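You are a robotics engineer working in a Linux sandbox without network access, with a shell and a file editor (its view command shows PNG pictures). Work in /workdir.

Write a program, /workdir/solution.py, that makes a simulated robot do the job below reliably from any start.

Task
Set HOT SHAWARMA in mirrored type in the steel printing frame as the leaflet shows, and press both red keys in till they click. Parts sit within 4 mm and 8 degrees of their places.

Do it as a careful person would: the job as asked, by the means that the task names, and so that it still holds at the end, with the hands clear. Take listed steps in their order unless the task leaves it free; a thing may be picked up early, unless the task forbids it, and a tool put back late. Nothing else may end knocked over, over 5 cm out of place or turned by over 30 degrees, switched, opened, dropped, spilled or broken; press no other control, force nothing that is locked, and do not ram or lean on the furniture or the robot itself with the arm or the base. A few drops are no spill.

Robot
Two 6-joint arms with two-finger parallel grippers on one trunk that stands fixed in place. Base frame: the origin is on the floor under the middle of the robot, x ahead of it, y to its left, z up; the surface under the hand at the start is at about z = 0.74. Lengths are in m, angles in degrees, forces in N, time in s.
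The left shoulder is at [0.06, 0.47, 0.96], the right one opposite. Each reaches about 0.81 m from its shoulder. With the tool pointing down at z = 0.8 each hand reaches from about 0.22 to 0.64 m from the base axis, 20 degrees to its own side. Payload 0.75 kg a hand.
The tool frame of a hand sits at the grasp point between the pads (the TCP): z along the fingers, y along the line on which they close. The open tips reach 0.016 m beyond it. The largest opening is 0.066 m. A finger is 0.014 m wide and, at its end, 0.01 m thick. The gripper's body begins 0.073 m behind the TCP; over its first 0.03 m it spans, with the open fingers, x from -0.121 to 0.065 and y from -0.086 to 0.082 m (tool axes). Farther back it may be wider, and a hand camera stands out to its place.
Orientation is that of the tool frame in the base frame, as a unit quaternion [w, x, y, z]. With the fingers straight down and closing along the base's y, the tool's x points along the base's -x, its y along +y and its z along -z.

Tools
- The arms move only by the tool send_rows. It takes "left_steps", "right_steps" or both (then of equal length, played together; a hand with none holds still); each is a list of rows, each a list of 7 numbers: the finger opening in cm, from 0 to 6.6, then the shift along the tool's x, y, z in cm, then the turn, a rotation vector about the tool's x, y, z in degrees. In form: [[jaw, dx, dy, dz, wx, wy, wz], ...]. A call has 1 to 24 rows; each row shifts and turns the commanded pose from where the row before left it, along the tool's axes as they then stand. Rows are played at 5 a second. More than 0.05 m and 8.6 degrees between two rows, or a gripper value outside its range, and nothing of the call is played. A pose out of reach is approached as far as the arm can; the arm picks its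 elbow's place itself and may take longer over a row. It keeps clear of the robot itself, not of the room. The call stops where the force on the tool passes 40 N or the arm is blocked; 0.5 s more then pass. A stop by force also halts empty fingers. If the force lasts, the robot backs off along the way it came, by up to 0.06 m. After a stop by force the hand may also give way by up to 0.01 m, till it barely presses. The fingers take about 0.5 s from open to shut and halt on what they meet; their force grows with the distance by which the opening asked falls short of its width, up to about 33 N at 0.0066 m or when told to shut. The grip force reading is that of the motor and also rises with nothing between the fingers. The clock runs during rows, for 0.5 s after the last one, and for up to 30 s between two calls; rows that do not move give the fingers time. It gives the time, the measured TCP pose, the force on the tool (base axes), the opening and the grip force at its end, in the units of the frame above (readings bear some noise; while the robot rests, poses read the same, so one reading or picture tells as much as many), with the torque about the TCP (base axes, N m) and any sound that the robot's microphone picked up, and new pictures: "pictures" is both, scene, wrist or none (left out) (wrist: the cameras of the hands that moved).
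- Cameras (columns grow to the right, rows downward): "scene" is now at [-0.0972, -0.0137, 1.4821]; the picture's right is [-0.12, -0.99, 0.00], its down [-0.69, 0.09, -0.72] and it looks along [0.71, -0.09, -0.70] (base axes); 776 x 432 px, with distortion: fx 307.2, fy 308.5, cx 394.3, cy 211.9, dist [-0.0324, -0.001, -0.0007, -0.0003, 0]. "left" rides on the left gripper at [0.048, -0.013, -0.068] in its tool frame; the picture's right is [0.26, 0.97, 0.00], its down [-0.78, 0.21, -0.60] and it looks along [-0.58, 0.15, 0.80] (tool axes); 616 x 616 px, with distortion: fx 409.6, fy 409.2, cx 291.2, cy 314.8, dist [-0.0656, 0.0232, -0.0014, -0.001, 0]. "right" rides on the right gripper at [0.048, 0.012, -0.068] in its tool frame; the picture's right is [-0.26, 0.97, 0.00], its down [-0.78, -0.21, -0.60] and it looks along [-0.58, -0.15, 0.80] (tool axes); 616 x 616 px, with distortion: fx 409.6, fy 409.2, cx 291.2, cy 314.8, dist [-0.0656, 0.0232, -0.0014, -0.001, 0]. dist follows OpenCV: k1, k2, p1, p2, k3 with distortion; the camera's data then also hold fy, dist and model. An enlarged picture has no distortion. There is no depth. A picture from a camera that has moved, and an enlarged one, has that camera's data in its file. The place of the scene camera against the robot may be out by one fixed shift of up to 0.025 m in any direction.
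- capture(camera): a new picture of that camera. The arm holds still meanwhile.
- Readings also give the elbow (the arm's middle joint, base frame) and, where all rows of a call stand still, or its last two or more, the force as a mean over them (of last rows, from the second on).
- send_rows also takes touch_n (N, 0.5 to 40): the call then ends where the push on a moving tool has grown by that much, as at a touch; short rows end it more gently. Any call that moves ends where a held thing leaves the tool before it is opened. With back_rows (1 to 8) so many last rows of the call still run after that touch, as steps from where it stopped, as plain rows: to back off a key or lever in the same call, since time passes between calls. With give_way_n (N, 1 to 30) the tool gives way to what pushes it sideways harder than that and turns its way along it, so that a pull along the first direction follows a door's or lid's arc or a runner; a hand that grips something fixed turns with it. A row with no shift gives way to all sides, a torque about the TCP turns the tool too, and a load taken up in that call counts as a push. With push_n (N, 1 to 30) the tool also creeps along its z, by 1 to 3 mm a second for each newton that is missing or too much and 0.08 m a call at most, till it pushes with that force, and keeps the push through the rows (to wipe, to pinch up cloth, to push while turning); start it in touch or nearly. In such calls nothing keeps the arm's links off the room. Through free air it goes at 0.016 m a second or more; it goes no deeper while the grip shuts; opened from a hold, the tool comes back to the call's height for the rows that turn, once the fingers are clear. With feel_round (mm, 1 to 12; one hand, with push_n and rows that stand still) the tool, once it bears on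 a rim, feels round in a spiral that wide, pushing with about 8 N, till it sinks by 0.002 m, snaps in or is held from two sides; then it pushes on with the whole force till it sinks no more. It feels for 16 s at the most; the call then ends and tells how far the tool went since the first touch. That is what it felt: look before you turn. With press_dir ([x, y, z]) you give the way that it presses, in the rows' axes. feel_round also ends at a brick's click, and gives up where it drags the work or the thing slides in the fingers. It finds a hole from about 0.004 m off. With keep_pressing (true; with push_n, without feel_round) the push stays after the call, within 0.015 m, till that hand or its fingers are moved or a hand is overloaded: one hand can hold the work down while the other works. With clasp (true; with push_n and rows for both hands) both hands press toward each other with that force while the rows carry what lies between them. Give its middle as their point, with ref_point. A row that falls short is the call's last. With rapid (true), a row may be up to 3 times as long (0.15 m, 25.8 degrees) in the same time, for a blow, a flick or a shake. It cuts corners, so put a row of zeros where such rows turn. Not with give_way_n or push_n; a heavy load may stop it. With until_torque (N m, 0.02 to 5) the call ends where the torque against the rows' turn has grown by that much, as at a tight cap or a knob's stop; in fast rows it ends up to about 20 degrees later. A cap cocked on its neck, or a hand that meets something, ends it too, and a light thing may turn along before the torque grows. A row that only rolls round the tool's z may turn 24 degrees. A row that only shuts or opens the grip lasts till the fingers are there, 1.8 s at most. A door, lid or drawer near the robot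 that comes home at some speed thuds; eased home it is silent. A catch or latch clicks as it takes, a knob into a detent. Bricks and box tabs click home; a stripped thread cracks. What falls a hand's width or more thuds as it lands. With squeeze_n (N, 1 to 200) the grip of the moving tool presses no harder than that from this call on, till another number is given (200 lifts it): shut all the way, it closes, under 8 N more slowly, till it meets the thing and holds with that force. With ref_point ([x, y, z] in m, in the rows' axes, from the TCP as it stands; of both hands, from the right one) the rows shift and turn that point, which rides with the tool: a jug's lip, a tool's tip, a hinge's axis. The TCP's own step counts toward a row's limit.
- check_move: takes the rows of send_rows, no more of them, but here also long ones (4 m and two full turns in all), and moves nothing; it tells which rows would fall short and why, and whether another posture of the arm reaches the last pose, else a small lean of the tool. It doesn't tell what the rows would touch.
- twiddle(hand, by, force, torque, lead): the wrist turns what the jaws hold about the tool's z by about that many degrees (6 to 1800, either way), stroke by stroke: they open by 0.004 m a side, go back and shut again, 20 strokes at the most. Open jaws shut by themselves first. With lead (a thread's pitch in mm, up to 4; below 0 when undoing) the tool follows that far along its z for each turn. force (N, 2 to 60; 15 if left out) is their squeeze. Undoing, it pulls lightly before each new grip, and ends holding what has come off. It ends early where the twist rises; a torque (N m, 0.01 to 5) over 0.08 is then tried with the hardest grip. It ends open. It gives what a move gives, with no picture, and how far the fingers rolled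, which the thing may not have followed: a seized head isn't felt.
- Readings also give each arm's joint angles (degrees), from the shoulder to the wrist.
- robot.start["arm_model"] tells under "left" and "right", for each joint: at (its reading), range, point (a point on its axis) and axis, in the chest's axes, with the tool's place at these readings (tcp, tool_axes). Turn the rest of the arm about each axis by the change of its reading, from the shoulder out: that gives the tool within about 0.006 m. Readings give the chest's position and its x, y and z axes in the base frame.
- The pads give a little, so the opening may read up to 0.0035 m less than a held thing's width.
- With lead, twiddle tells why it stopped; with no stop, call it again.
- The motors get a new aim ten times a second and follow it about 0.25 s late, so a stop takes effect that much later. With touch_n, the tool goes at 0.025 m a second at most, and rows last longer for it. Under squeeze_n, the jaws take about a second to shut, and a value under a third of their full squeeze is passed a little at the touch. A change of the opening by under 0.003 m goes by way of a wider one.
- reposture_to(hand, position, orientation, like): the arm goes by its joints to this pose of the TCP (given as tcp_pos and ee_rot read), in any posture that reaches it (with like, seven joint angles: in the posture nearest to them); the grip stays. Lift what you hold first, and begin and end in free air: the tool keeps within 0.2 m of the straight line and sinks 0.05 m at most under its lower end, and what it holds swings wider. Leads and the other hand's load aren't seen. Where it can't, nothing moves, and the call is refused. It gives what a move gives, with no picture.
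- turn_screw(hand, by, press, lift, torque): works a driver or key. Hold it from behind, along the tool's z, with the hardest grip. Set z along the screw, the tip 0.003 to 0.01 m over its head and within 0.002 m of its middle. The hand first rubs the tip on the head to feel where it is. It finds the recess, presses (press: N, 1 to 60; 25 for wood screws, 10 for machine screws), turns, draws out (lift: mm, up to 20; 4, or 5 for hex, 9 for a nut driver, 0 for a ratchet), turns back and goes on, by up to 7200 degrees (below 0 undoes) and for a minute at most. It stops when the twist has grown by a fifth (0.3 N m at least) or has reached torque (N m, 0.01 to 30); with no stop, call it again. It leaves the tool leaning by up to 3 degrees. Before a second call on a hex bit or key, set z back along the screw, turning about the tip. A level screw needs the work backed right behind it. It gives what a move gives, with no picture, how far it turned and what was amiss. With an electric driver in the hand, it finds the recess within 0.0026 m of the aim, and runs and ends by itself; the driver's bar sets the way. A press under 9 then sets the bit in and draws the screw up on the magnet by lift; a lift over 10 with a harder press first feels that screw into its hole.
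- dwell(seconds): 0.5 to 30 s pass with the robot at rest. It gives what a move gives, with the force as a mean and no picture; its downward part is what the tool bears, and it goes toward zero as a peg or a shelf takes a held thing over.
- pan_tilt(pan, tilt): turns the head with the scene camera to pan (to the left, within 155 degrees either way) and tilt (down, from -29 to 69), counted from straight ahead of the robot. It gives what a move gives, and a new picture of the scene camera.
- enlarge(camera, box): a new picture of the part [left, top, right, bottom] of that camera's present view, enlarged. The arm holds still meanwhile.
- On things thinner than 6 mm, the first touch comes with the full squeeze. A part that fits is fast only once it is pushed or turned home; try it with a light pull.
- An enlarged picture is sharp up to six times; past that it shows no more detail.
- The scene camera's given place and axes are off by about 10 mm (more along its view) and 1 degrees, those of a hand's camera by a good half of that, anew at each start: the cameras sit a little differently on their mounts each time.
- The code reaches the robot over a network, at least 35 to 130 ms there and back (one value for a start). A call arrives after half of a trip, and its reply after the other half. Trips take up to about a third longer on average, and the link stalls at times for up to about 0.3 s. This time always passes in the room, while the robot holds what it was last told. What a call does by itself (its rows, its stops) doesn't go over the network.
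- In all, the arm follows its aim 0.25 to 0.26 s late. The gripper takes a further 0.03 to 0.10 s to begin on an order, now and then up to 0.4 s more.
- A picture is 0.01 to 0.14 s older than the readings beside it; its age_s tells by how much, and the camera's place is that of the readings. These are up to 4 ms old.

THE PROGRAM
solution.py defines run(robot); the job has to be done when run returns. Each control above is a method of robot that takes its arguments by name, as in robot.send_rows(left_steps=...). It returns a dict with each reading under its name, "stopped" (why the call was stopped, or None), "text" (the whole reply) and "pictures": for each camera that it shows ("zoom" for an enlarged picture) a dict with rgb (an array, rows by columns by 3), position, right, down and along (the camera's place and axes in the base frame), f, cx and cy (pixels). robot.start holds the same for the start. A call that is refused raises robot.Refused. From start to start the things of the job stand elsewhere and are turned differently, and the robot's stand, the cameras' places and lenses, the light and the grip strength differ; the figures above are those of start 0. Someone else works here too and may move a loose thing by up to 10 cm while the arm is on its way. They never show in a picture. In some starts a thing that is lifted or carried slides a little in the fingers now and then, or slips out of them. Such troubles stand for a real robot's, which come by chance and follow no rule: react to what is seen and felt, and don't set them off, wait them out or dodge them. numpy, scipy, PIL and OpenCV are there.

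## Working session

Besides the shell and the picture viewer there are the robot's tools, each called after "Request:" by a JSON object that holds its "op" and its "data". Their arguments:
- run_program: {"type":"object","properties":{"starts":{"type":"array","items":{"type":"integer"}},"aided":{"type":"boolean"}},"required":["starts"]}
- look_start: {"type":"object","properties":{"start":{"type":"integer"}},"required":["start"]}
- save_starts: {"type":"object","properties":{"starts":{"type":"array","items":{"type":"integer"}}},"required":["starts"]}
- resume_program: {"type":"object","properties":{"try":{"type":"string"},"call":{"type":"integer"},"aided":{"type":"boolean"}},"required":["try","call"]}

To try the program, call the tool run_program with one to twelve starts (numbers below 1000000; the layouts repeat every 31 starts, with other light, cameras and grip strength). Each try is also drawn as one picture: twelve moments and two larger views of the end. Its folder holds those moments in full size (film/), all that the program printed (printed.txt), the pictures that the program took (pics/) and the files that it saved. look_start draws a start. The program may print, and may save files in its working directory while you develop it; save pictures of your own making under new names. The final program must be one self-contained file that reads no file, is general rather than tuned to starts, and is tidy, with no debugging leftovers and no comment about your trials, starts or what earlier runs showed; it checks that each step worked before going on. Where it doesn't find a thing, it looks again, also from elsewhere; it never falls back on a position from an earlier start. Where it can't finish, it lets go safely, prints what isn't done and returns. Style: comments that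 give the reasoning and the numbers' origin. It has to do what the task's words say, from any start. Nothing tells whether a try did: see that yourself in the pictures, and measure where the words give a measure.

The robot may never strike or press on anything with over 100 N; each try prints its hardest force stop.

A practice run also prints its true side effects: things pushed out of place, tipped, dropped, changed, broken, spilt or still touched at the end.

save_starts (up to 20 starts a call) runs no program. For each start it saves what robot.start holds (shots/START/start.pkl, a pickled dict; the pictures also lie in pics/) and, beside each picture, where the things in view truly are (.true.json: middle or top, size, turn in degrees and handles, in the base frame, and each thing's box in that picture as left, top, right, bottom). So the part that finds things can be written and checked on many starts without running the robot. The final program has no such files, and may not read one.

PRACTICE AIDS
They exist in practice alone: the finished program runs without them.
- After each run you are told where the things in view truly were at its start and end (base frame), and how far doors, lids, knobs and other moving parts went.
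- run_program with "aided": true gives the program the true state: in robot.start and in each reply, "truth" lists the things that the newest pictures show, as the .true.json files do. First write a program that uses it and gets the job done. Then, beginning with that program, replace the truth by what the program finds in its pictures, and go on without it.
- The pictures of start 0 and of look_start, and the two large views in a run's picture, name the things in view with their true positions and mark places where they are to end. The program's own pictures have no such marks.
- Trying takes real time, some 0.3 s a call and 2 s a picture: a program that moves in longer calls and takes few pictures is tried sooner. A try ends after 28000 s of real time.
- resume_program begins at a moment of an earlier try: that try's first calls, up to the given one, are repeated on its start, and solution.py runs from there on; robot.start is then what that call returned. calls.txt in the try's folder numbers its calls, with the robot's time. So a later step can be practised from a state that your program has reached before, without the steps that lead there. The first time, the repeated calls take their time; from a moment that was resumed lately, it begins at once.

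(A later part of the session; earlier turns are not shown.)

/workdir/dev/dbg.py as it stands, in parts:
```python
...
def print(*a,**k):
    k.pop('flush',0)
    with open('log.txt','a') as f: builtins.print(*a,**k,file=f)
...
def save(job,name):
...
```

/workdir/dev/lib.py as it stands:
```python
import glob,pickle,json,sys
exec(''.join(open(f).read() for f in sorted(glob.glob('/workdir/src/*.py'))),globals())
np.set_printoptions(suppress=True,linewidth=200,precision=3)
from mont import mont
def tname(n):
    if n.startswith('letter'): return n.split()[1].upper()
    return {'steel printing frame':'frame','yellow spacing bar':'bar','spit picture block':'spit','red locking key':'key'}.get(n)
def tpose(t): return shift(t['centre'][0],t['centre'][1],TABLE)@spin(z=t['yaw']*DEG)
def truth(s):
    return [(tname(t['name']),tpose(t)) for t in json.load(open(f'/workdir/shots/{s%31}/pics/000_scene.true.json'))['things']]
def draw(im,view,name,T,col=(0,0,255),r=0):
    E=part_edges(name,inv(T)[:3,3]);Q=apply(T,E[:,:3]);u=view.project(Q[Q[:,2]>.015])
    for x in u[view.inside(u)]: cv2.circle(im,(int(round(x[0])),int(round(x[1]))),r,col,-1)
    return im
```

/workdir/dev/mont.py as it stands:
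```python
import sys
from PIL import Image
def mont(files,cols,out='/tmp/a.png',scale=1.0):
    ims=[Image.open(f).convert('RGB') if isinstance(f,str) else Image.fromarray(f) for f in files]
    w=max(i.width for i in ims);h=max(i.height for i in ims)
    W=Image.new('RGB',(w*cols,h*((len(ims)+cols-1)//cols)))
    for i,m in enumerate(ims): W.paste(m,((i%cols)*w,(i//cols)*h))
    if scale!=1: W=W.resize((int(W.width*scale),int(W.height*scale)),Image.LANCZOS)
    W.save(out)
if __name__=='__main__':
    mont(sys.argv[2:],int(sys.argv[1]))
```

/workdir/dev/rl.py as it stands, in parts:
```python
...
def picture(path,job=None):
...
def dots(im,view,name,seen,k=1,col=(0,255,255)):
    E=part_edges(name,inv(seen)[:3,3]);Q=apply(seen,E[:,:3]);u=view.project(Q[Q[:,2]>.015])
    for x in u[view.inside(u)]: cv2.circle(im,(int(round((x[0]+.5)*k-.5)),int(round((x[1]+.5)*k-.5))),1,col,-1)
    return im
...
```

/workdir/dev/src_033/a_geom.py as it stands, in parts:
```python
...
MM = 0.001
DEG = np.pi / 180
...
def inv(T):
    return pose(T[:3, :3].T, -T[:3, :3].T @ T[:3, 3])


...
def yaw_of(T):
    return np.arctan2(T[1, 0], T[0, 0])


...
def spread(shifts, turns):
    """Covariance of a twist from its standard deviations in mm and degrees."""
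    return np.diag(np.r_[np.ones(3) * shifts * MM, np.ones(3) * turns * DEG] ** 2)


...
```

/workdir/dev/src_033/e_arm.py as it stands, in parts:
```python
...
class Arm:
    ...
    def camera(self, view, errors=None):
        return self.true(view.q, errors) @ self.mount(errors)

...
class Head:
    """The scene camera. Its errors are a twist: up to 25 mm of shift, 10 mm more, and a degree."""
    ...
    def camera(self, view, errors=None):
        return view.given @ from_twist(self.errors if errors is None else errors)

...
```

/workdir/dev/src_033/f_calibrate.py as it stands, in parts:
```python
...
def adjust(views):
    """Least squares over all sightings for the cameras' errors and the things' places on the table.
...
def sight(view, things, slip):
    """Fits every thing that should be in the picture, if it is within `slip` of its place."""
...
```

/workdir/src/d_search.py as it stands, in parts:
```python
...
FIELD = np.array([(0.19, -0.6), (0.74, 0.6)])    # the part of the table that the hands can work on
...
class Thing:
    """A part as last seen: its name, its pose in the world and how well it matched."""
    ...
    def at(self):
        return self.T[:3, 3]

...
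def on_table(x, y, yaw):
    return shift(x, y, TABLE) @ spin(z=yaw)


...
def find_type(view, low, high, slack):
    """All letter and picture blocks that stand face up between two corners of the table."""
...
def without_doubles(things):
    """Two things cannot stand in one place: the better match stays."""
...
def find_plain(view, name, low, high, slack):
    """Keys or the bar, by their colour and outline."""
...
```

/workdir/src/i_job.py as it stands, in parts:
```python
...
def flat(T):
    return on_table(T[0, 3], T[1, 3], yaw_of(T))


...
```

Request:
{"op": "run_program", "data": {"starts": [47,48,49,50,51,52,53,54]}}

```text
start 47: the program ran to its end; ended at 14 s after 13 calls; force stops 0; side effects: none; picture: runs/034_start47/film.png
truly, at the start (base frame, m): steel printing frame middle [0.279, -0.033, 0.749], turned -84.0 degrees; yellow spacing bar middle [0.356, -0.216, 0.746], turned -20.0 degrees; spit picture block middle [0.517, 0.18, 0.752], turned 128.0 degrees; letter h block middle [0.39, -0.141, 0.752], turned 74.0 degrees; letter o block middle [0.429, -0.093, 0.752], turned -74.0 degrees; letter t block middle [0.407, 0.066, 0.752], turned 101.0 degrees; spit picture block middle [0.578, 0.091, 0.752], turned -162.0 degrees; letter s block middle [0.64, 0.035, 0.752], turned -66.0 degrees; letter h block middle [0.353, 0.132, 0.752], turned 138.0 degrees; letter a block middle [0.301, 0.177, 0.752], turned -118.0 degrees; letter w block middle [0.606, -0.201, 0.752], turned -179.0 degrees; letter a block middle [0.553, -0.229, 0.752], turned 146.0 degrees; letter r block middle [0.448, -0.289, 0.752], turned -87.0 degrees; letter m block middle [0.38, -0.016, 0.752], turned 121.0 degrees; letter a block middle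 [0.54, -0.056, 0.752], turned 137.0 degrees; red locking key middle [0.504, 0.073, 0.75], turned 177.0 degrees
truly, at the end (base frame, m): steel printing frame middle [0.279, -0.033, 0.749], turned -84.0 degrees; yellow spacing bar middle [0.356, -0.216, 0.746], turned -20.0 degrees; spit picture block middle [0.517, 0.18, 0.752], turned 128.0 degrees; letter h block middle [0.39, -0.141, 0.752], turned 74.0 degrees; letter o block middle [0.429, -0.093, 0.752], turned -74.0 degrees; letter t block middle [0.407, 0.066, 0.752], turned 101.0 degrees; spit picture block middle [0.578, 0.091, 0.752], turned -162.0 degrees; letter s block middle [0.64, 0.035, 0.752], turned -66.0 degrees; letter h block middle [0.353, 0.132, 0.752], turned 138.0 degrees; letter a block middle [0.301, 0.177, 0.752], turned -118.0 degrees; letter w block middle [0.606, -0.201, 0.752], turned -179.0 degrees; letter a block middle [0.553, -0.229, 0.752], turned 146.0 degrees; letter r block middle [0.448, -0.289, 0.752], turned -87.0 degrees; letter m block middle [0.38, -0.016, 0.752], turned 121.0 degrees; letter a block middle [0.54, -0.056, 0.752], turned 137.0 degrees; red locking key middle [0.504, 0.073, 0.75], turned 177.0 degrees
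[30. -2. 74.] AAAEHHMNORSTWbkk 0.62 [('bar', np.float64(0.8)), ('key', np.float64(0.77)), ('key', np.float64(0.75))]

start 48: the program ran to its end; ended at 16 s after 13 calls; force stops 0; side effects: none; picture: runs/034_start48/film.png
truly, at the start (base frame, m): steel printing frame middle [0.281, -0.137, 0.749], turned -94.0 degrees; yellow spacing bar middle [0.313, -0.296, 0.746], turned 5.0 degrees; spit picture block middle [0.505, -0.122, 0.752], turned -137.0 degrees; letter h block middle [0.527, -0.325, 0.752], turned -56.0 degrees; letter o block middle [0.443, -0.364, 0.752], turned -82.0 degrees; letter t block middle [0.478, -0.305, 0.752], turned -81.0 degrees; spit picture block middle [0.505, 0.002, 0.752], turned 127.0 degrees; letter s block middle [0.44, -0.138, 0.752], turned 2.0 degrees; letter h block middle [0.394, 0.012, 0.752], turned 34.0 degrees; letter a block middle [0.625, -0.207, 0.752], turned 71.0 degrees; letter w block middle [0.565, -0.202, 0.752], turned -150.0 degrees; letter a block middle [0.592, -0.482, 0.752], turned 167.0 degrees; letter r block middle [0.403, -0.065, 0.752], turned 49.0 degrees; letter m block middle [0.61, 0.016, 0.752], turned 162.0 degrees; letter a block middle [0.59, 0.111, 0.752], turned -81.0 degrees; red locking key middle [0.267, 0.034, 0.75], turned 58.0 degrees
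truly, at the end (base frame, m): steel printing frame middle [0.281, -0.137, 0.749], turned -94.0 degrees; yellow spacing bar middle [0.313, -0.296, 0.746], turned 5.0 degrees; spit picture block middle [0.505, -0.122, 0.752], turned -137.0 degrees; letter h block middle [0.527, -0.325, 0.752], turned -56.0 degrees; letter o block middle [0.443, -0.364, 0.752], turned -82.0 degrees; letter t block middle [0.478, -0.305, 0.752], turned -81.0 degrees; spit picture block middle [0.505, 0.002, 0.752], turned 127.0 degrees; letter s block middle [0.44, -0.138, 0.752], turned 2.0 degrees; letter h block middle [0.394, 0.012, 0.752], turned 34.0 degrees; letter a block middle [0.625, -0.207, 0.752], turned 71.0 degrees; letter w block middle [0.565, -0.202, 0.752], turned -150.0 degrees; letter a block middle [0.592, -0.482, 0.752], turned 167.0 degrees; letter r block middle [0.403, -0.065, 0.752], turned 49.0 degrees; letter m block middle [0.61, 0.016, 0.752], turned 162.0 degrees; letter a block middle [0.59, 0.111, 0.752], turned -81.0 degrees; red locking key middle [0.267, 0.034, 0.75], turned 58.0 degrees
[ 30. -16.  74.] AAAEHHMNORSTWbkkss 0.61 [('key', np.float64(0.94)), ('key', np.float64(0.75)), ('bar', np.float64(0.65))]

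start 49: the program ran to its end; ended at 17 s after 13 calls; force stops 0; side effects: none; picture: runs/034_start49/film.png
truly, at the start (base frame, m): steel printing frame middle [0.302, -0.109, 0.749], turned -86.0 degrees; yellow spacing bar middle [0.331, -0.347, 0.746], turned -15.0 degrees; spit picture block middle [0.464, -0.331, 0.752], turned 74.0 degrees; letter h block middle [0.539, 0.07, 0.752], turned 70.0 degrees; letter o block middle [0.478, -0.016, 0.752], turned -71.0 degrees; letter t block middle [0.26, -0.271, 0.752], turned 102.0 degrees; spit picture block middle [0.499, -0.107, 0.752], turned -113.0 degrees; letter s block middle [0.387, -0.248, 0.752], turned 143.0 degrees; letter h block middle [0.455, 0.07, 0.752], turned -18.0 degrees; letter a block middle [0.397, -0.165, 0.752], turned 113.0 degrees; letter w block middle [0.427, -0.107, 0.752], turned 93.0 degrees; letter a block middle [0.603, -0.114, 0.752], turned 13.0 degrees; letter r block middle [0.555, -0.141, 0.752], turned 167.0 degrees; letter m block middle [0.395, -0.016, 0.752], turned 6.0 degrees; letter a block middle [0.243, 0.037, 0.752], turned 12.0 degrees; red locking key middle [0.332, 0.12, 0.75], turned 104.0 degrees
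truly, at the end (base frame, m): steel printing frame middle [0.302, -0.109, 0.749], turned -86.0 degrees; yellow spacing bar middle [0.331, -0.347, 0.746], turned -15.0 degrees; spit picture block middle [0.464, -0.331, 0.752], turned 74.0 degrees; letter h block middle [0.539, 0.07, 0.752], turned 70.0 degrees; letter o block middle [0.478, -0.016, 0.752], turned -71.0 degrees; letter t block middle [0.26, -0.271, 0.752], turned 102.0 degrees; spit picture block middle [0.499, -0.107, 0.752], turned -113.0 degrees; letter s block middle [0.387, -0.248, 0.752], turned 143.0 degrees; letter h block middle [0.455, 0.07, 0.752], turned -18.0 degrees; letter a block middle [0.397, -0.165, 0.752], turned 113.0 degrees; letter w block middle [0.427, -0.107, 0.752], turned 93.0 degrees; letter a block middle [0.603, -0.114, 0.752], turned 13.0 degrees; letter r block middle [0.555, -0.141, 0.752], turned 167.0 degrees; letter m block middle [0.395, -0.016, 0.752], turned 6.0 degrees; letter a block middle [0.243, 0.037, 0.752], turned 12.0 degrees; red locking key middle [0.332, 0.12, 0.75], turned 104.0 degrees
[ 30. -12.  74.] AAAEHHMNORSTWbkkss 0.69 [('key', np.float64(0.93)), ('key', np.float64(0.87)), ('bar', np.float64(0.69))]

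start 50: the program ran to its end; ended at 17 s after 13 calls; force stops 0; side effects: none; picture: runs/034_start50/film.png
truly, at the start (base frame, m): steel printing frame middle [0.303, -0.053, 0.749], turned -93.0 degrees; yellow spacing bar middle [0.395, -0.132, 0.746], turned -90.0 degrees; spit picture block middle [0.512, 0.041, 0.752], turned -64.0 degrees; letter h block middle [0.328, -0.274, 0.752], turned -137.0 degrees; letter o block middle [0.535, -0.287, 0.752], turned -43.0 degrees; letter t block middle [0.527, -0.051, 0.752], turned 45.0 degrees; spit picture block middle [0.434, 0.07, 0.752], turned -132.0 degrees; letter s block middle [0.634, -0.255, 0.752], turned -5.0 degrees; letter h block middle [0.338, 0.172, 0.752], turned -154.0 degrees; letter a block middle [0.47, -0.059, 0.752], turned 17.0 degrees; letter w block middle [0.462, -0.23, 0.752], turned -104.0 degrees; letter a block middle [0.336, -0.194, 0.752], turned -173.0 degrees; letter r block middle [0.502, 0.168, 0.752], turned 151.0 degrees; letter m block middle [0.533, -0.142, 0.752], turned -36.0 degrees; letter a block middle [0.299, 0.104, 0.752], turned 35.0 degrees; red locking key middle [0.267, -0.208, 0.75], turned -35.0 degrees
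truly, at the end (base frame, m): steel printing frame middle [0.303, -0.053, 0.749], turned -93.0 degrees; yellow spacing bar middle [0.395, -0.132, 0.746], turned -90.0 degrees; spit picture block middle [0.512, 0.041, 0.752], turned -64.0 degrees; letter h block middle [0.328, -0.274, 0.752], turned -137.0 degrees; letter o block middle [0.535, -0.287, 0.752], turned -43.0 degrees; letter t block middle [0.527, -0.051, 0.752], turned 45.0 degrees; spit picture block middle [0.434, 0.07, 0.752], turned -132.0 degrees; letter s block middle [0.634, -0.255, 0.752], turned -5.0 degrees; letter h block middle [0.338, 0.172, 0.752], turned -154.0 degrees; letter a block middle [0.47, -0.059, 0.752], turned 17.0 degrees; letter w block middle [0.462, -0.23, 0.752], turned -104.0 degrees; letter a block middle [0.336, -0.194, 0.752], turned -173.0 degrees; letter r block middle [0.502, 0.168, 0.752], turned 151.0 degrees; letter m block middle [0.533, -0.142, 0.752], turned -36.0 degrees; letter a block middle [0.299, 0.104, 0.752], turned 35.0 degrees; red locking key middle [0.267, -0.208, 0.75], turned -35.0 degrees
[29. -7. 74.] AAAEHHMNORSTWbkkss 0.81 [('key', np.float64(0.93)), ('bar', np.float64(0.86)), ('key', np.float64(0.81))]

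start 51: the program ran to its end; ended at 14 s after 13 calls; force stops 0; side effects: none; picture: runs/034_start51/film.png
truly, at the start (base frame, m): steel printing frame middle [0.322, 0.058, 0.749], turned -89.0 degrees; yellow spacing bar middle [0.44, -0.02, 0.746], turned 97.0 degrees; spit picture block middle [0.397, 0.23, 0.752], turned -112.0 degrees; letter h block middle [0.544, -0.071, 0.752], turned 101.0 degrees; letter o block middle [0.455, 0.162, 0.752], turned -64.0 degrees; letter t block middle [0.365, -0.119, 0.752], turned 33.0 degrees; spit picture block middle [0.653, 0.155, 0.752], turned 73.0 degrees; letter s block middle [0.54, -0.149, 0.752], turned 21.0 degrees; letter h block middle [0.289, 0.324, 0.752], turned -26.0 degrees; letter a block middle [0.571, 0.235, 0.752], turned -178.0 degrees; letter w block middle [0.501, 0.044, 0.752], turned -148.0 degrees; letter a block middle [0.614, -0.141, 0.752], turned 121.0 degrees; letter r block middle [0.612, 0.268, 0.752], turned -4.0 degrees; letter m block middle [0.568, 0.172, 0.752], turned -120.0 degrees; letter a block middle [0.63, 0.34, 0.752], turned -91.0 degrees; red locking key middle [0.518, 0.175, 0.75], turned -150.0 degrees
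truly, at the end (base frame, m): steel printing frame middle [0.322, 0.058, 0.749], turned -89.0 degrees; yellow spacing bar middle [0.44, -0.02, 0.746], turned 97.0 degrees; spit picture block middle [0.397, 0.23, 0.752], turned -112.0 degrees; letter h block middle [0.544, -0.071, 0.752], turned 101.0 degrees; letter o block middle [0.455, 0.162, 0.752], turned -64.0 degrees; letter t block middle [0.365, -0.119, 0.752], turned 33.0 degrees; spit picture block middle [0.653, 0.155, 0.752], turned 73.0 degrees; letter s block middle [0.54, -0.149, 0.752], turned 21.0 degrees; letter h block middle [0.289, 0.324, 0.752], turned -26.0 degrees; letter a block middle [0.571, 0.235, 0.752], turned -178.0 degrees; letter w block middle [0.501, 0.044, 0.752], turned -148.0 degrees; letter a block middle [0.614, -0.141, 0.752], turned 121.0 degrees; letter r block middle [0.612, 0.268, 0.752], turned -4.0 degrees; letter m block middle [0.568, 0.172, 0.752], turned -120.0 degrees; letter a block middle [0.63, 0.34, 0.752], turned -91.0 degrees; red locking key middle [0.518, 0.175, 0.75], turned -150.0 degrees
[32.  6. 74.] AAAEHHMNORSTWbkkss 0.79 [('key', np.float64(0.91)), ('key', np.float64(0.89)), ('bar', np.float64(0.85))]

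start 52: the program ran to its end; ended at 14 s after 13 calls; force stops 0; side effects: none; picture: runs/034_start52/film.png
truly, at the start (base frame, m): steel printing frame middle [0.287, 0.057, 0.749], turned -101.0 degrees; yellow spacing bar middle [0.353, -0.103, 0.746], turned 0.0 degrees; spit picture block middle [0.647, -0.186, 0.752], turned -116.0 degrees; letter h block middle [0.512, -0.155, 0.752], turned -86.0 degrees; letter o block middle [0.392, -0.024, 0.752], turned 62.0 degrees; letter t block middle [0.467, 0.169, 0.752], turned -73.0 degrees; spit picture block middle [0.542, 0.154, 0.752], turned -5.0 degrees; letter s block middle [0.573, 0.064, 0.752], turned 120.0 degrees; letter h block middle [0.4, 0.104, 0.752], turned -86.0 degrees; letter a block middle [0.559, -0.179, 0.752], turned -169.0 degrees; letter w block middle [0.342, -0.173, 0.752], turned 47.0 degrees; letter a block middle [0.463, -0.146, 0.752], turned 136.0 degrees; letter r block middle [0.613, 0.123, 0.752], turned 0.0 degrees; letter m block middle [0.332, 0.207, 0.752], turned -25.0 degrees; letter a block middle [0.326, 0.272, 0.752], turned 128.0 degrees; red locking key middle [0.43, 0.279, 0.75], turned 130.0 degrees
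truly, at the end (base frame, m): steel printing frame middle [0.287, 0.057, 0.749], turned -101.0 degrees; yellow spacing bar middle [0.353, -0.103, 0.746], turned 0.0 degrees; spit picture block middle [0.647, -0.186, 0.752], turned -116.0 degrees; letter h block middle [0.512, -0.155, 0.752], turned -86.0 degrees; letter o block middle [0.392, -0.024, 0.752], turned 62.0 degrees; letter t block middle [0.467, 0.169, 0.752], turned -73.0 degrees; spit picture block middle [0.542, 0.154, 0.752], turned -5.0 degrees; letter s block middle [0.573, 0.064, 0.752], turned 120.0 degrees; letter h block middle [0.4, 0.104, 0.752], turned -86.0 degrees; letter a block middle [0.559, -0.179, 0.752], turned -169.0 degrees; letter w block middle [0.342, -0.173, 0.752], turned 47.0 degrees; letter a block middle [0.463, -0.146, 0.752], turned 136.0 degrees; letter r block middle [0.613, 0.123, 0.752], turned 0.0 degrees; letter m block middle [0.332, 0.207, 0.752], turned -25.0 degrees; letter a block middle [0.326, 0.272, 0.752], turned 128.0 degrees; red locking key middle [0.43, 0.279, 0.75], turned 130.0 degrees
[27.  7. 74.] AAAEHHMNORSTWbkkss 0.77 [('key', np.float64(0.92)), ('bar', np.float64(0.84)), ('key', np.float64(0.79))]

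start 53: the program ran to its end; ended at 13 s after 13 calls; force stops 0; side effects: none; picture: runs/034_start53/film.png
truly, at the start (base frame, m): steel printing frame middle [0.295, -0.043, 0.749], turned -88.0 degrees; yellow spacing bar middle [0.432, -0.21, 0.746], turned 89.0 degrees; spit picture block middle [0.599, -0.043, 0.752], turned -73.0 degrees; letter h block middle [0.534, 0.07, 0.752], turned 76.0 degrees; letter o block middle [0.571, 0.246, 0.752], turned -57.0 degrees; letter t block middle [0.518, 0.008, 0.752], turned -93.0 degrees; spit picture block middle [0.632, -0.119, 0.752], turned -98.0 degrees; letter s block middle [0.394, 0.046, 0.752], turned -34.0 degrees; letter h block middle [0.465, 0.135, 0.752], turned 121.0 degrees; letter a block middle [0.41, -0.056, 0.752], turned -21.0 degrees; letter w block middle [0.29, -0.246, 0.752], turned -163.0 degrees; letter a block middle [0.282, -0.182, 0.752], turned 76.0 degrees; letter r block middle [0.479, 0.075, 0.752], turned -153.0 degrees; letter m block middle [0.455, 0.195, 0.752], turned 113.0 degrees; letter a block middle [0.324, 0.143, 0.752], turned 20.0 degrees; red locking key middle [0.26, 0.124, 0.75], turned 122.0 degrees
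truly, at the end (base frame, m): steel printing frame middle [0.295, -0.043, 0.749], turned -88.0 degrees; yellow spacing bar middle [0.432, -0.21, 0.746], turned 89.0 degrees; spit picture block middle [0.599, -0.043, 0.752], turned -73.0 degrees; letter h block middle [0.534, 0.07, 0.752], turned 76.0 degrees; letter o block middle [0.571, 0.246, 0.752], turned -57.0 degrees; letter t block middle [0.518, 0.008, 0.752], turned -93.0 degrees; spit picture block middle [0.632, -0.119, 0.752], turned -98.0 degrees; letter s block middle [0.394, 0.046, 0.752], turned -34.0 degrees; letter h block middle [0.465, 0.135, 0.752], turned 121.0 degrees; letter a block middle [0.41, -0.056, 0.752], turned -21.0 degrees; letter w block middle [0.29, -0.246, 0.752], turned -163.0 degrees; letter a block middle [0.282, -0.182, 0.752], turned 76.0 degrees; letter r block middle [0.479, 0.075, 0.752], turned -153.0 degrees; letter m block middle [0.455, 0.195, 0.752], turned 113.0 degrees; letter a block middle [0.324, 0.143, 0.752], turned 20.0 degrees; red locking key middle [0.26, 0.124, 0.75], turned 122.0 degrees
[35. -4. 74.] AAAEHHMNORSTWbkkss 0.71 [('key', np.float64(0.93)), ('bar', np.float64(0.81)), ('key', np.float64(0.78))]

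start 54: the program ran to its end; ended at 15 s after 13 calls; force stops 0; side effects: none; picture: runs/034_start54/film.png
truly, at the start (base frame, m): steel printing frame middle [0.328, -0.024, 0.749], turned -86.0 degrees; yellow spacing bar middle [0.385, -0.22, 0.746], turned 2.0 degrees; spit picture block middle [0.446, 0.203, 0.752], turned 142.0 degrees; letter h block middle [0.469, -0.041, 0.752], turned -125.0 degrees; letter o block middle [0.681, -0.116, 0.752], turned 163.0 degrees; letter t block middle [0.423, -0.088, 0.752], turned -105.0 degrees; spit picture block middle [0.516, 0.086, 0.752], turned 157.0 degrees; letter s block middle [0.617, 0.095, 0.752], turned -58.0 degrees; letter h block middle [0.612, -0.287, 0.752], turned 16.0 degrees; letter a block middle [0.566, -0.011, 0.752], turned 169.0 degrees; letter w block middle [0.383, -0.283, 0.752], turned -95.0 degrees; letter a block middle [0.552, -0.245, 0.752], turned 106.0 degrees; letter r block middle [0.477, -0.086, 0.752], turned -101.0 degrees; letter m block middle [0.638, 0.027, 0.752], turned 91.0 degrees; letter a block middle [0.432, 0.011, 0.752], turned 53.0 degrees; red locking key middle [0.379, 0.204, 0.75], turned 8.0 degrees
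truly, at the end (base frame, m): steel printing frame middle [0.328, -0.024, 0.749], turned -86.0 degrees; yellow spacing bar middle [0.385, -0.22, 0.746], turned 2.0 degrees; spit picture block middle [0.446, 0.203, 0.752], turned 142.0 degrees; letter h block middle [0.469, -0.041, 0.752], turned -125.0 degrees; letter o block middle [0.681, -0.116, 0.752], turned 163.0 degrees; letter t block middle [0.423, -0.088, 0.752], turned -105.0 degrees; spit picture block middle [0.516, 0.086, 0.752], turned 157.0 degrees; letter s block middle [0.617, 0.095, 0.752], turned -58.0 degrees; letter h block middle [0.612, -0.287, 0.752], turned 16.0 degrees; letter a block middle [0.566, -0.011, 0.752], turned 169.0 degrees; letter w block middle [0.383, -0.283, 0.752], turned -95.0 degrees; letter a block middle [0.552, -0.245, 0.752], turned 106.0 degrees; letter r block middle [0.477, -0.086, 0.752], turned -101.0 degrees; letter m block middle [0.638, 0.027, 0.752], turned 91.0 degrees; letter a block middle [0.432, 0.011, 0.752], turned 53.0 degrees; red locking key middle [0.379, 0.204, 0.75], turned 8.0 degrees
[33.  0. 74.] AAAEHHMNORSTWbkkss 0.72 [('key', np.float64(0.92)), ('key', np.float64(0.9)), ('bar', np.float64(0.72))]
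```

```bash
cd /workdir && ls runs/034_start47/pics/*.png; python3 dev/mont.py 2 runs/034_start47/pics/006_zoom.png runs/034_start47/pics/01[123]_zoom.png
```

```text
runs/034_start47/pics/000_left.png
runs/034_start47/pics/000_right.png
runs/034_start47/pics/000_scene.png
runs/034_start47/pics/001_scene.png
runs/034_start47/pics/007_zoom.png
runs/034_start47/pics/008_zoom.png
runs/034_start47/pics/009_zoom.png
runs/034_start47/pics/010_zoom.png
runs/034_start47/pics/011_zoom.png
runs/034_start47/pics/012_zoom.png
runs/034_start47/pics/013_zoom.png
runs/034_start47/pics/015_zoom.pngTraceback (most recent call last):
  File "/workdir/dev/mont.py", line 11, in <module>
    mont(sys.argv[2:],int(sys.argv[1]))
    ~~~~^^^^^^^^^^^^^^^^^^^^^^^^^^^^^^^
  File "/workdir/dev/mont.py", line 4, in mont
    ims=[Image.open(f).convert('RGB') if isinstance(f,str) else Image.fromarray(f) for f in files]
         ~~~~~~~~~~^^^
    fp = builtins.open(filename, "rb")
FileNotFoundError: [Errno 2] No such file or directory: 'runs/034_start47/pics/006_zoom.png'
```

View /tmp/a.png

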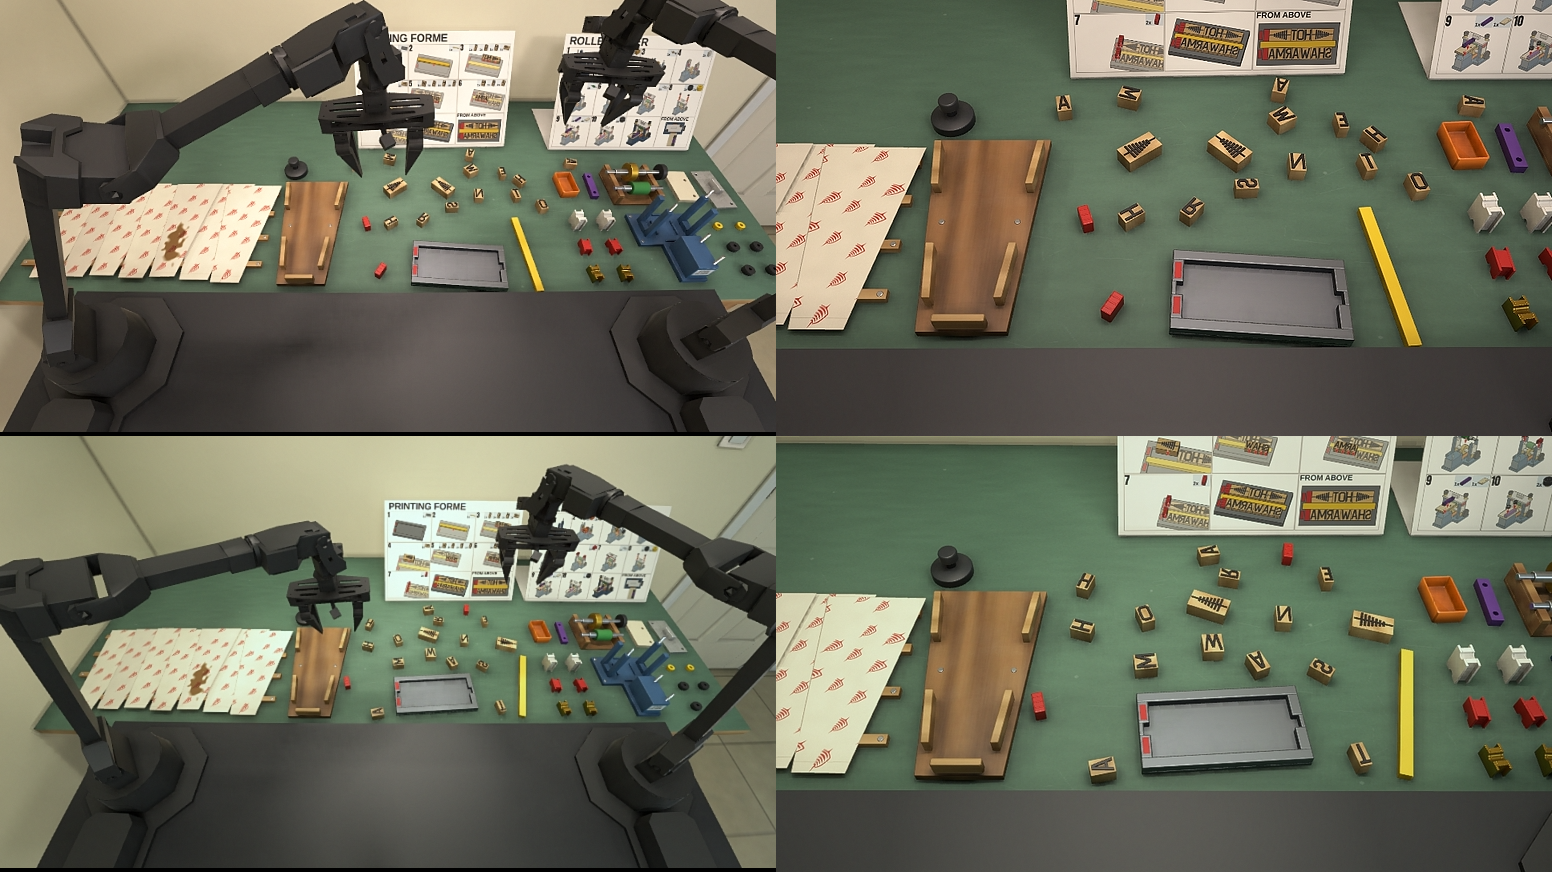

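```bash
cd /workdir && python3 dev/mont.py 2 runs/034_start47/pics/007_zoom.png runs/034_start47/pics/01[235]_zoom.png
```

```text
(no output)
```

View /tmp/a.png

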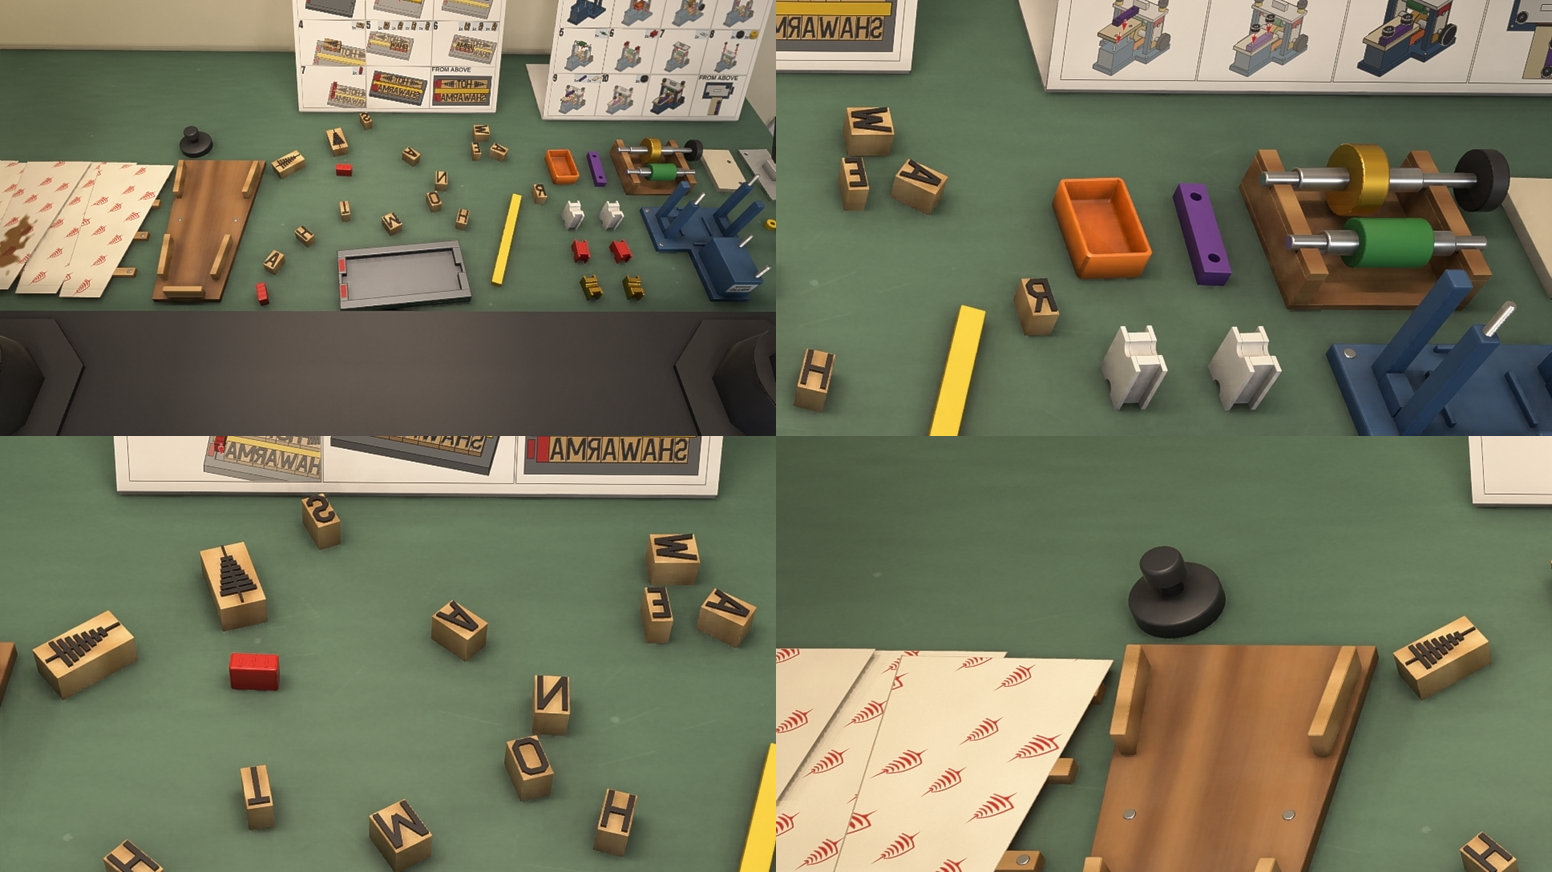

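```bash
cd /workdir && export PYTHONPATH=dev:$PYTHONPATH && cat > /tmp/t.py <<'E'
from rl import *
import builtins
old=settle_on_table
def settle_on_table(view,name,T,slack):
    t=old(view,name,T,slack)
    if name=='spit' : print('   ',name,T[:3,3],round(yaw_of(T)/DEG),'%.2f'%t.score,t.at,round(yaw_of(t.T)/DEG))
    return t
import lib
lib.settle_on_table=settle_on_table
for f in ('013','015'):
    v=picture(f'runs/034_start47/pics/{f}_zoom.png')
    slack = spread([0, 0, 3], [0.5, 0.5, 0])
    print([(t.name,round(float(t.score),2)) for t in lib.find_type(v,*FIELD,slack)])
E
python3 /tmp/t.py
```

```text
    spit [0.62 0.11 0.74] -165 0.31 [0.62 0.11 0.74] -164
    spit [0.55 0.2  0.74] 128 0.38 [0.55 0.2  0.74] 128
[('H', 0.76), ('T', 0.75), ('N', 0.74), ('H', 0.73), ('M', 0.71), ('A', 0.7), ('O', 0.69), ('A', 0.67), ('E', 0.67), ('W', 0.64), ('S', 0.62)]
    spit [0.55 0.2  0.74] 128 0.39 [0.55 0.2  0.74] 128
    spit [0.51 0.43 0.74] -180 0.10 [0.51 0.43 0.74] -177
[('H', 0.73)]
```

```bash
cd /workdir && export PYTHONPATH=dev:$PYTHONPATH && cat > /tmp/t.py <<'E'
from rl import *
import lib
v=picture(f'runs/034_start47/pics/013_zoom.png')
for sl in (spread([0, 0, 3], [0.5, 0.5, 0]),spread([0, 0, 20], [0.5, 0.5, 0]),spread([20, 0, 20], [1.5, 1.5, 0])):
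    F=lib.find_type(v,*FIELD,sl)
    print([(t.name,round(float(t.score),2),round(t.at[2]*1000)) for t in F])
im=cv2.resize(v.rgb,None,fx=4,fy=4,interpolation=cv2.INTER_CUBIC)
for T in (on_table(.62,.11,-164*DEG),):
    pass
old=lib.settle_on_table;L=[]
def s2(view,name,T,slack):
    t=old(view,name,T,slack);L.append(t);return t
lib.settle_on_table=s2
lib.find_type(v,*FIELD,spread([0, 0, 3], [0.5, 0.5, 0]))
for t in L:
    if t.name=='spit': dots(im,v,t.name,inv(v.T)@t.T,4)
Image.fromarray(im[350:1100,100:1200]).save('/tmp/a.png')
E
python3 /tmp/t.py
```

```text
[('H', 0.76, 741), ('T', 0.75, 741), ('N', 0.74, 741), ('H', 0.73, 741), ('M', 0.71, 741), ('A', 0.7, 741), ('O', 0.69, 741), ('A', 0.67, 741), ('E', 0.67, 740), ('W', 0.64, 740), ('S', 0.62, 740)]
[('H', 0.77, 744), ('H', 0.77, 743), ('T', 0.76, 742), ('N', 0.74, 743), ('M', 0.72, 744), ('A', 0.7, 742), ('O', 0.7, 742), ('A', 0.67, 741), ('E', 0.67, 741), ('W', 0.64, 741), ('S', 0.63, 740)]
[('H', 0.81, 745), ('H', 0.77, 743), ('M', 0.75, 745), ('T', 0.75, 742), ('O', 0.74, 743), ('N', 0.74, 743), ('A', 0.74, 750), ('E', 0.69, 741), ('A', 0.67, 743), ('W', 0.67, 744), ('S', 0.63, 741), ('spit', 0.63, 742)]
```

View /tmp/a.png

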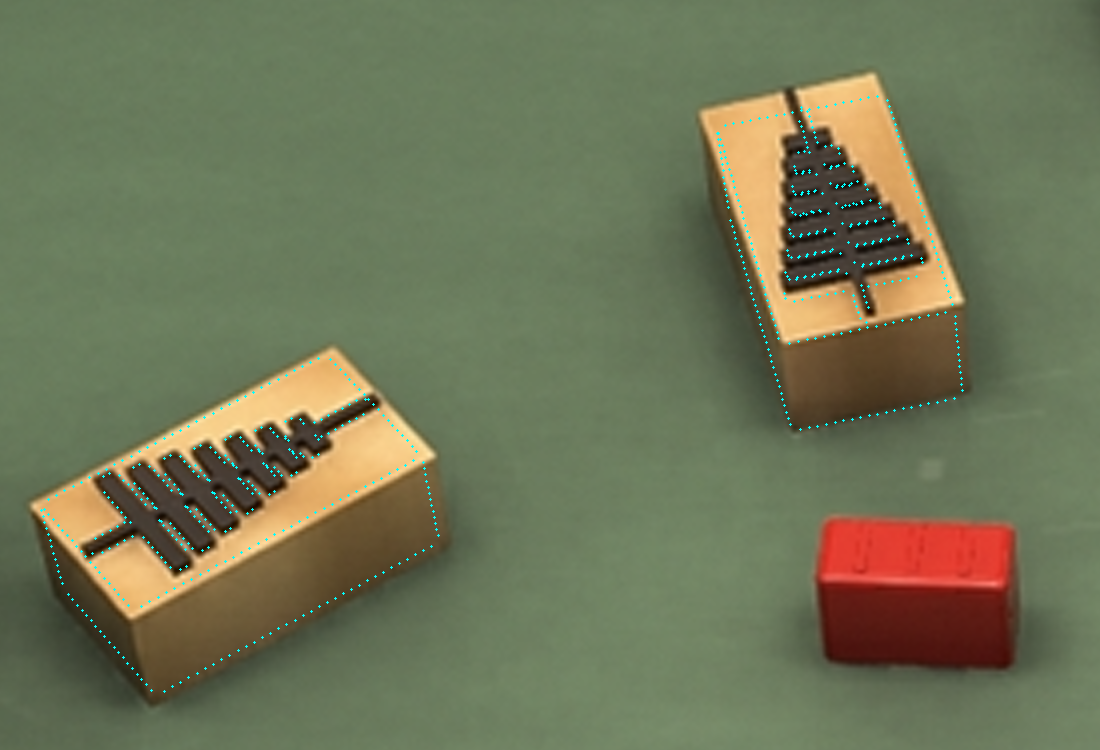

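```bash
cd /workdir && export PYTHONPATH=dev:$PYTHONPATH && cat > /tmp/t.py <<'E'
from rl import *
import lib
for s in (47,48,49,53):
  h=Head.__new__(Head);h.errors=np.zeros(6)
  fs=sorted(glob.glob(f'runs/034_start{s}/pics/*zoom.png'));fs=[fs[0]]+fs[2:]
  V=[picture(f) for f in fs]
  slack=spread([0, 0, 3], [0.5, 0.5, 0])
  for v in V: v.owner=h
  for it in range(3):
    for v in V: v.T=h.camera(v)
    found=find_plain(V[0],'bar',*FIELD,slack)
    for v in V[1:]: found+=find_type(v,*FIELD,slack)+find_plain(v,'key',*FIELD,slack)
    things=[Thing(t.name,flat(t.T),t.score) for t in without_doubles(found)]
    things=[t for t in things if t.at[0]<.7]
    for v in V: v.sightings=sight(v,things,4*MM)
    adjust(V)
    print(s,"".join(sorted(t.name[0] for t in things)),np.mean([t.score for t in things]).round(2),[len(v.sightings) for v in V],h.errors/U)
E
python3 /tmp/t.py
```

```text
47 AAAEHHMNORSTWbkk 0.72 [5, 2, 4, 2, 3, 4, 0] [-1.05  2.98 13.61 -0.01  0.16 -0.16]
47 AAAEHHMNORSTWbkkss 0.78 [6, 2, 7, 2, 6, 12, 0] [-3.19  8.14 25.56  0.19  0.47 -0.47]
47 AAAEHHMNORSTWbkkss 0.85 [7, 2, 8, 3, 6, 14, 1] [-4.23  7.28 30.52 -0.05  0.72 -0.72]
48 AAAEHHMNORSTWbkkss 0.73 [7, 3, 3, 0, 7, 5, 0] [ 2.3  -5.13 12.61 -0.68 -0.06  0.03]
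48 AAAEHHMNORSTWbkkss 0.84 [12, 3, 5, 0, 11, 10, 0] [ 5.2  -4.84 16.81 -0.92 -0.33  0.31]
48 AAAEHHMNORSTWbkkss 0.85 [11, 3, 5, 0, 11, 10, 0] [ 3.9  -2.72 16.34 -1.04 -0.35  0.33]
49 AAAEHHMNORSTWbkkss 0.89 [8, 6, 8, 0, 7, 11, 0] [ 0.38  4.47  7.15  0.28  0.03 -0.01]
49 AAAEHHMNORSTWbkkss 0.89 [8, 6, 8, 0, 7, 11, 0] [ 0.42  5.48  9.12  0.37  0.03 -0.  ]
49 AAAEHHMNORSTWbkkss 0.9 [9, 6, 8, 0, 7, 11, 0] [ 0.34  5.49  9.88  0.4   0.03 -0.  ]
53 AAAEHHMNORSTWbkks 0.85 [9, 3, 8, 1, 2, 12, 3] [ 4.07 -8.05  8.26 -0.83 -0.43  0.47]
53 AAAEHHMNORSTWbkkss 0.89 [9, 3, 8, 1, 2, 14, 3] [ 2.86 -8.16  8.13 -1.12 -0.46  0.48]
53 AAAEHHMNORSTWbkkss 0.89 [9, 3, 8, 1, 2, 14, 3] [ 1.88 -5.57  6.37 -1.16 -0.47  0.45]
```

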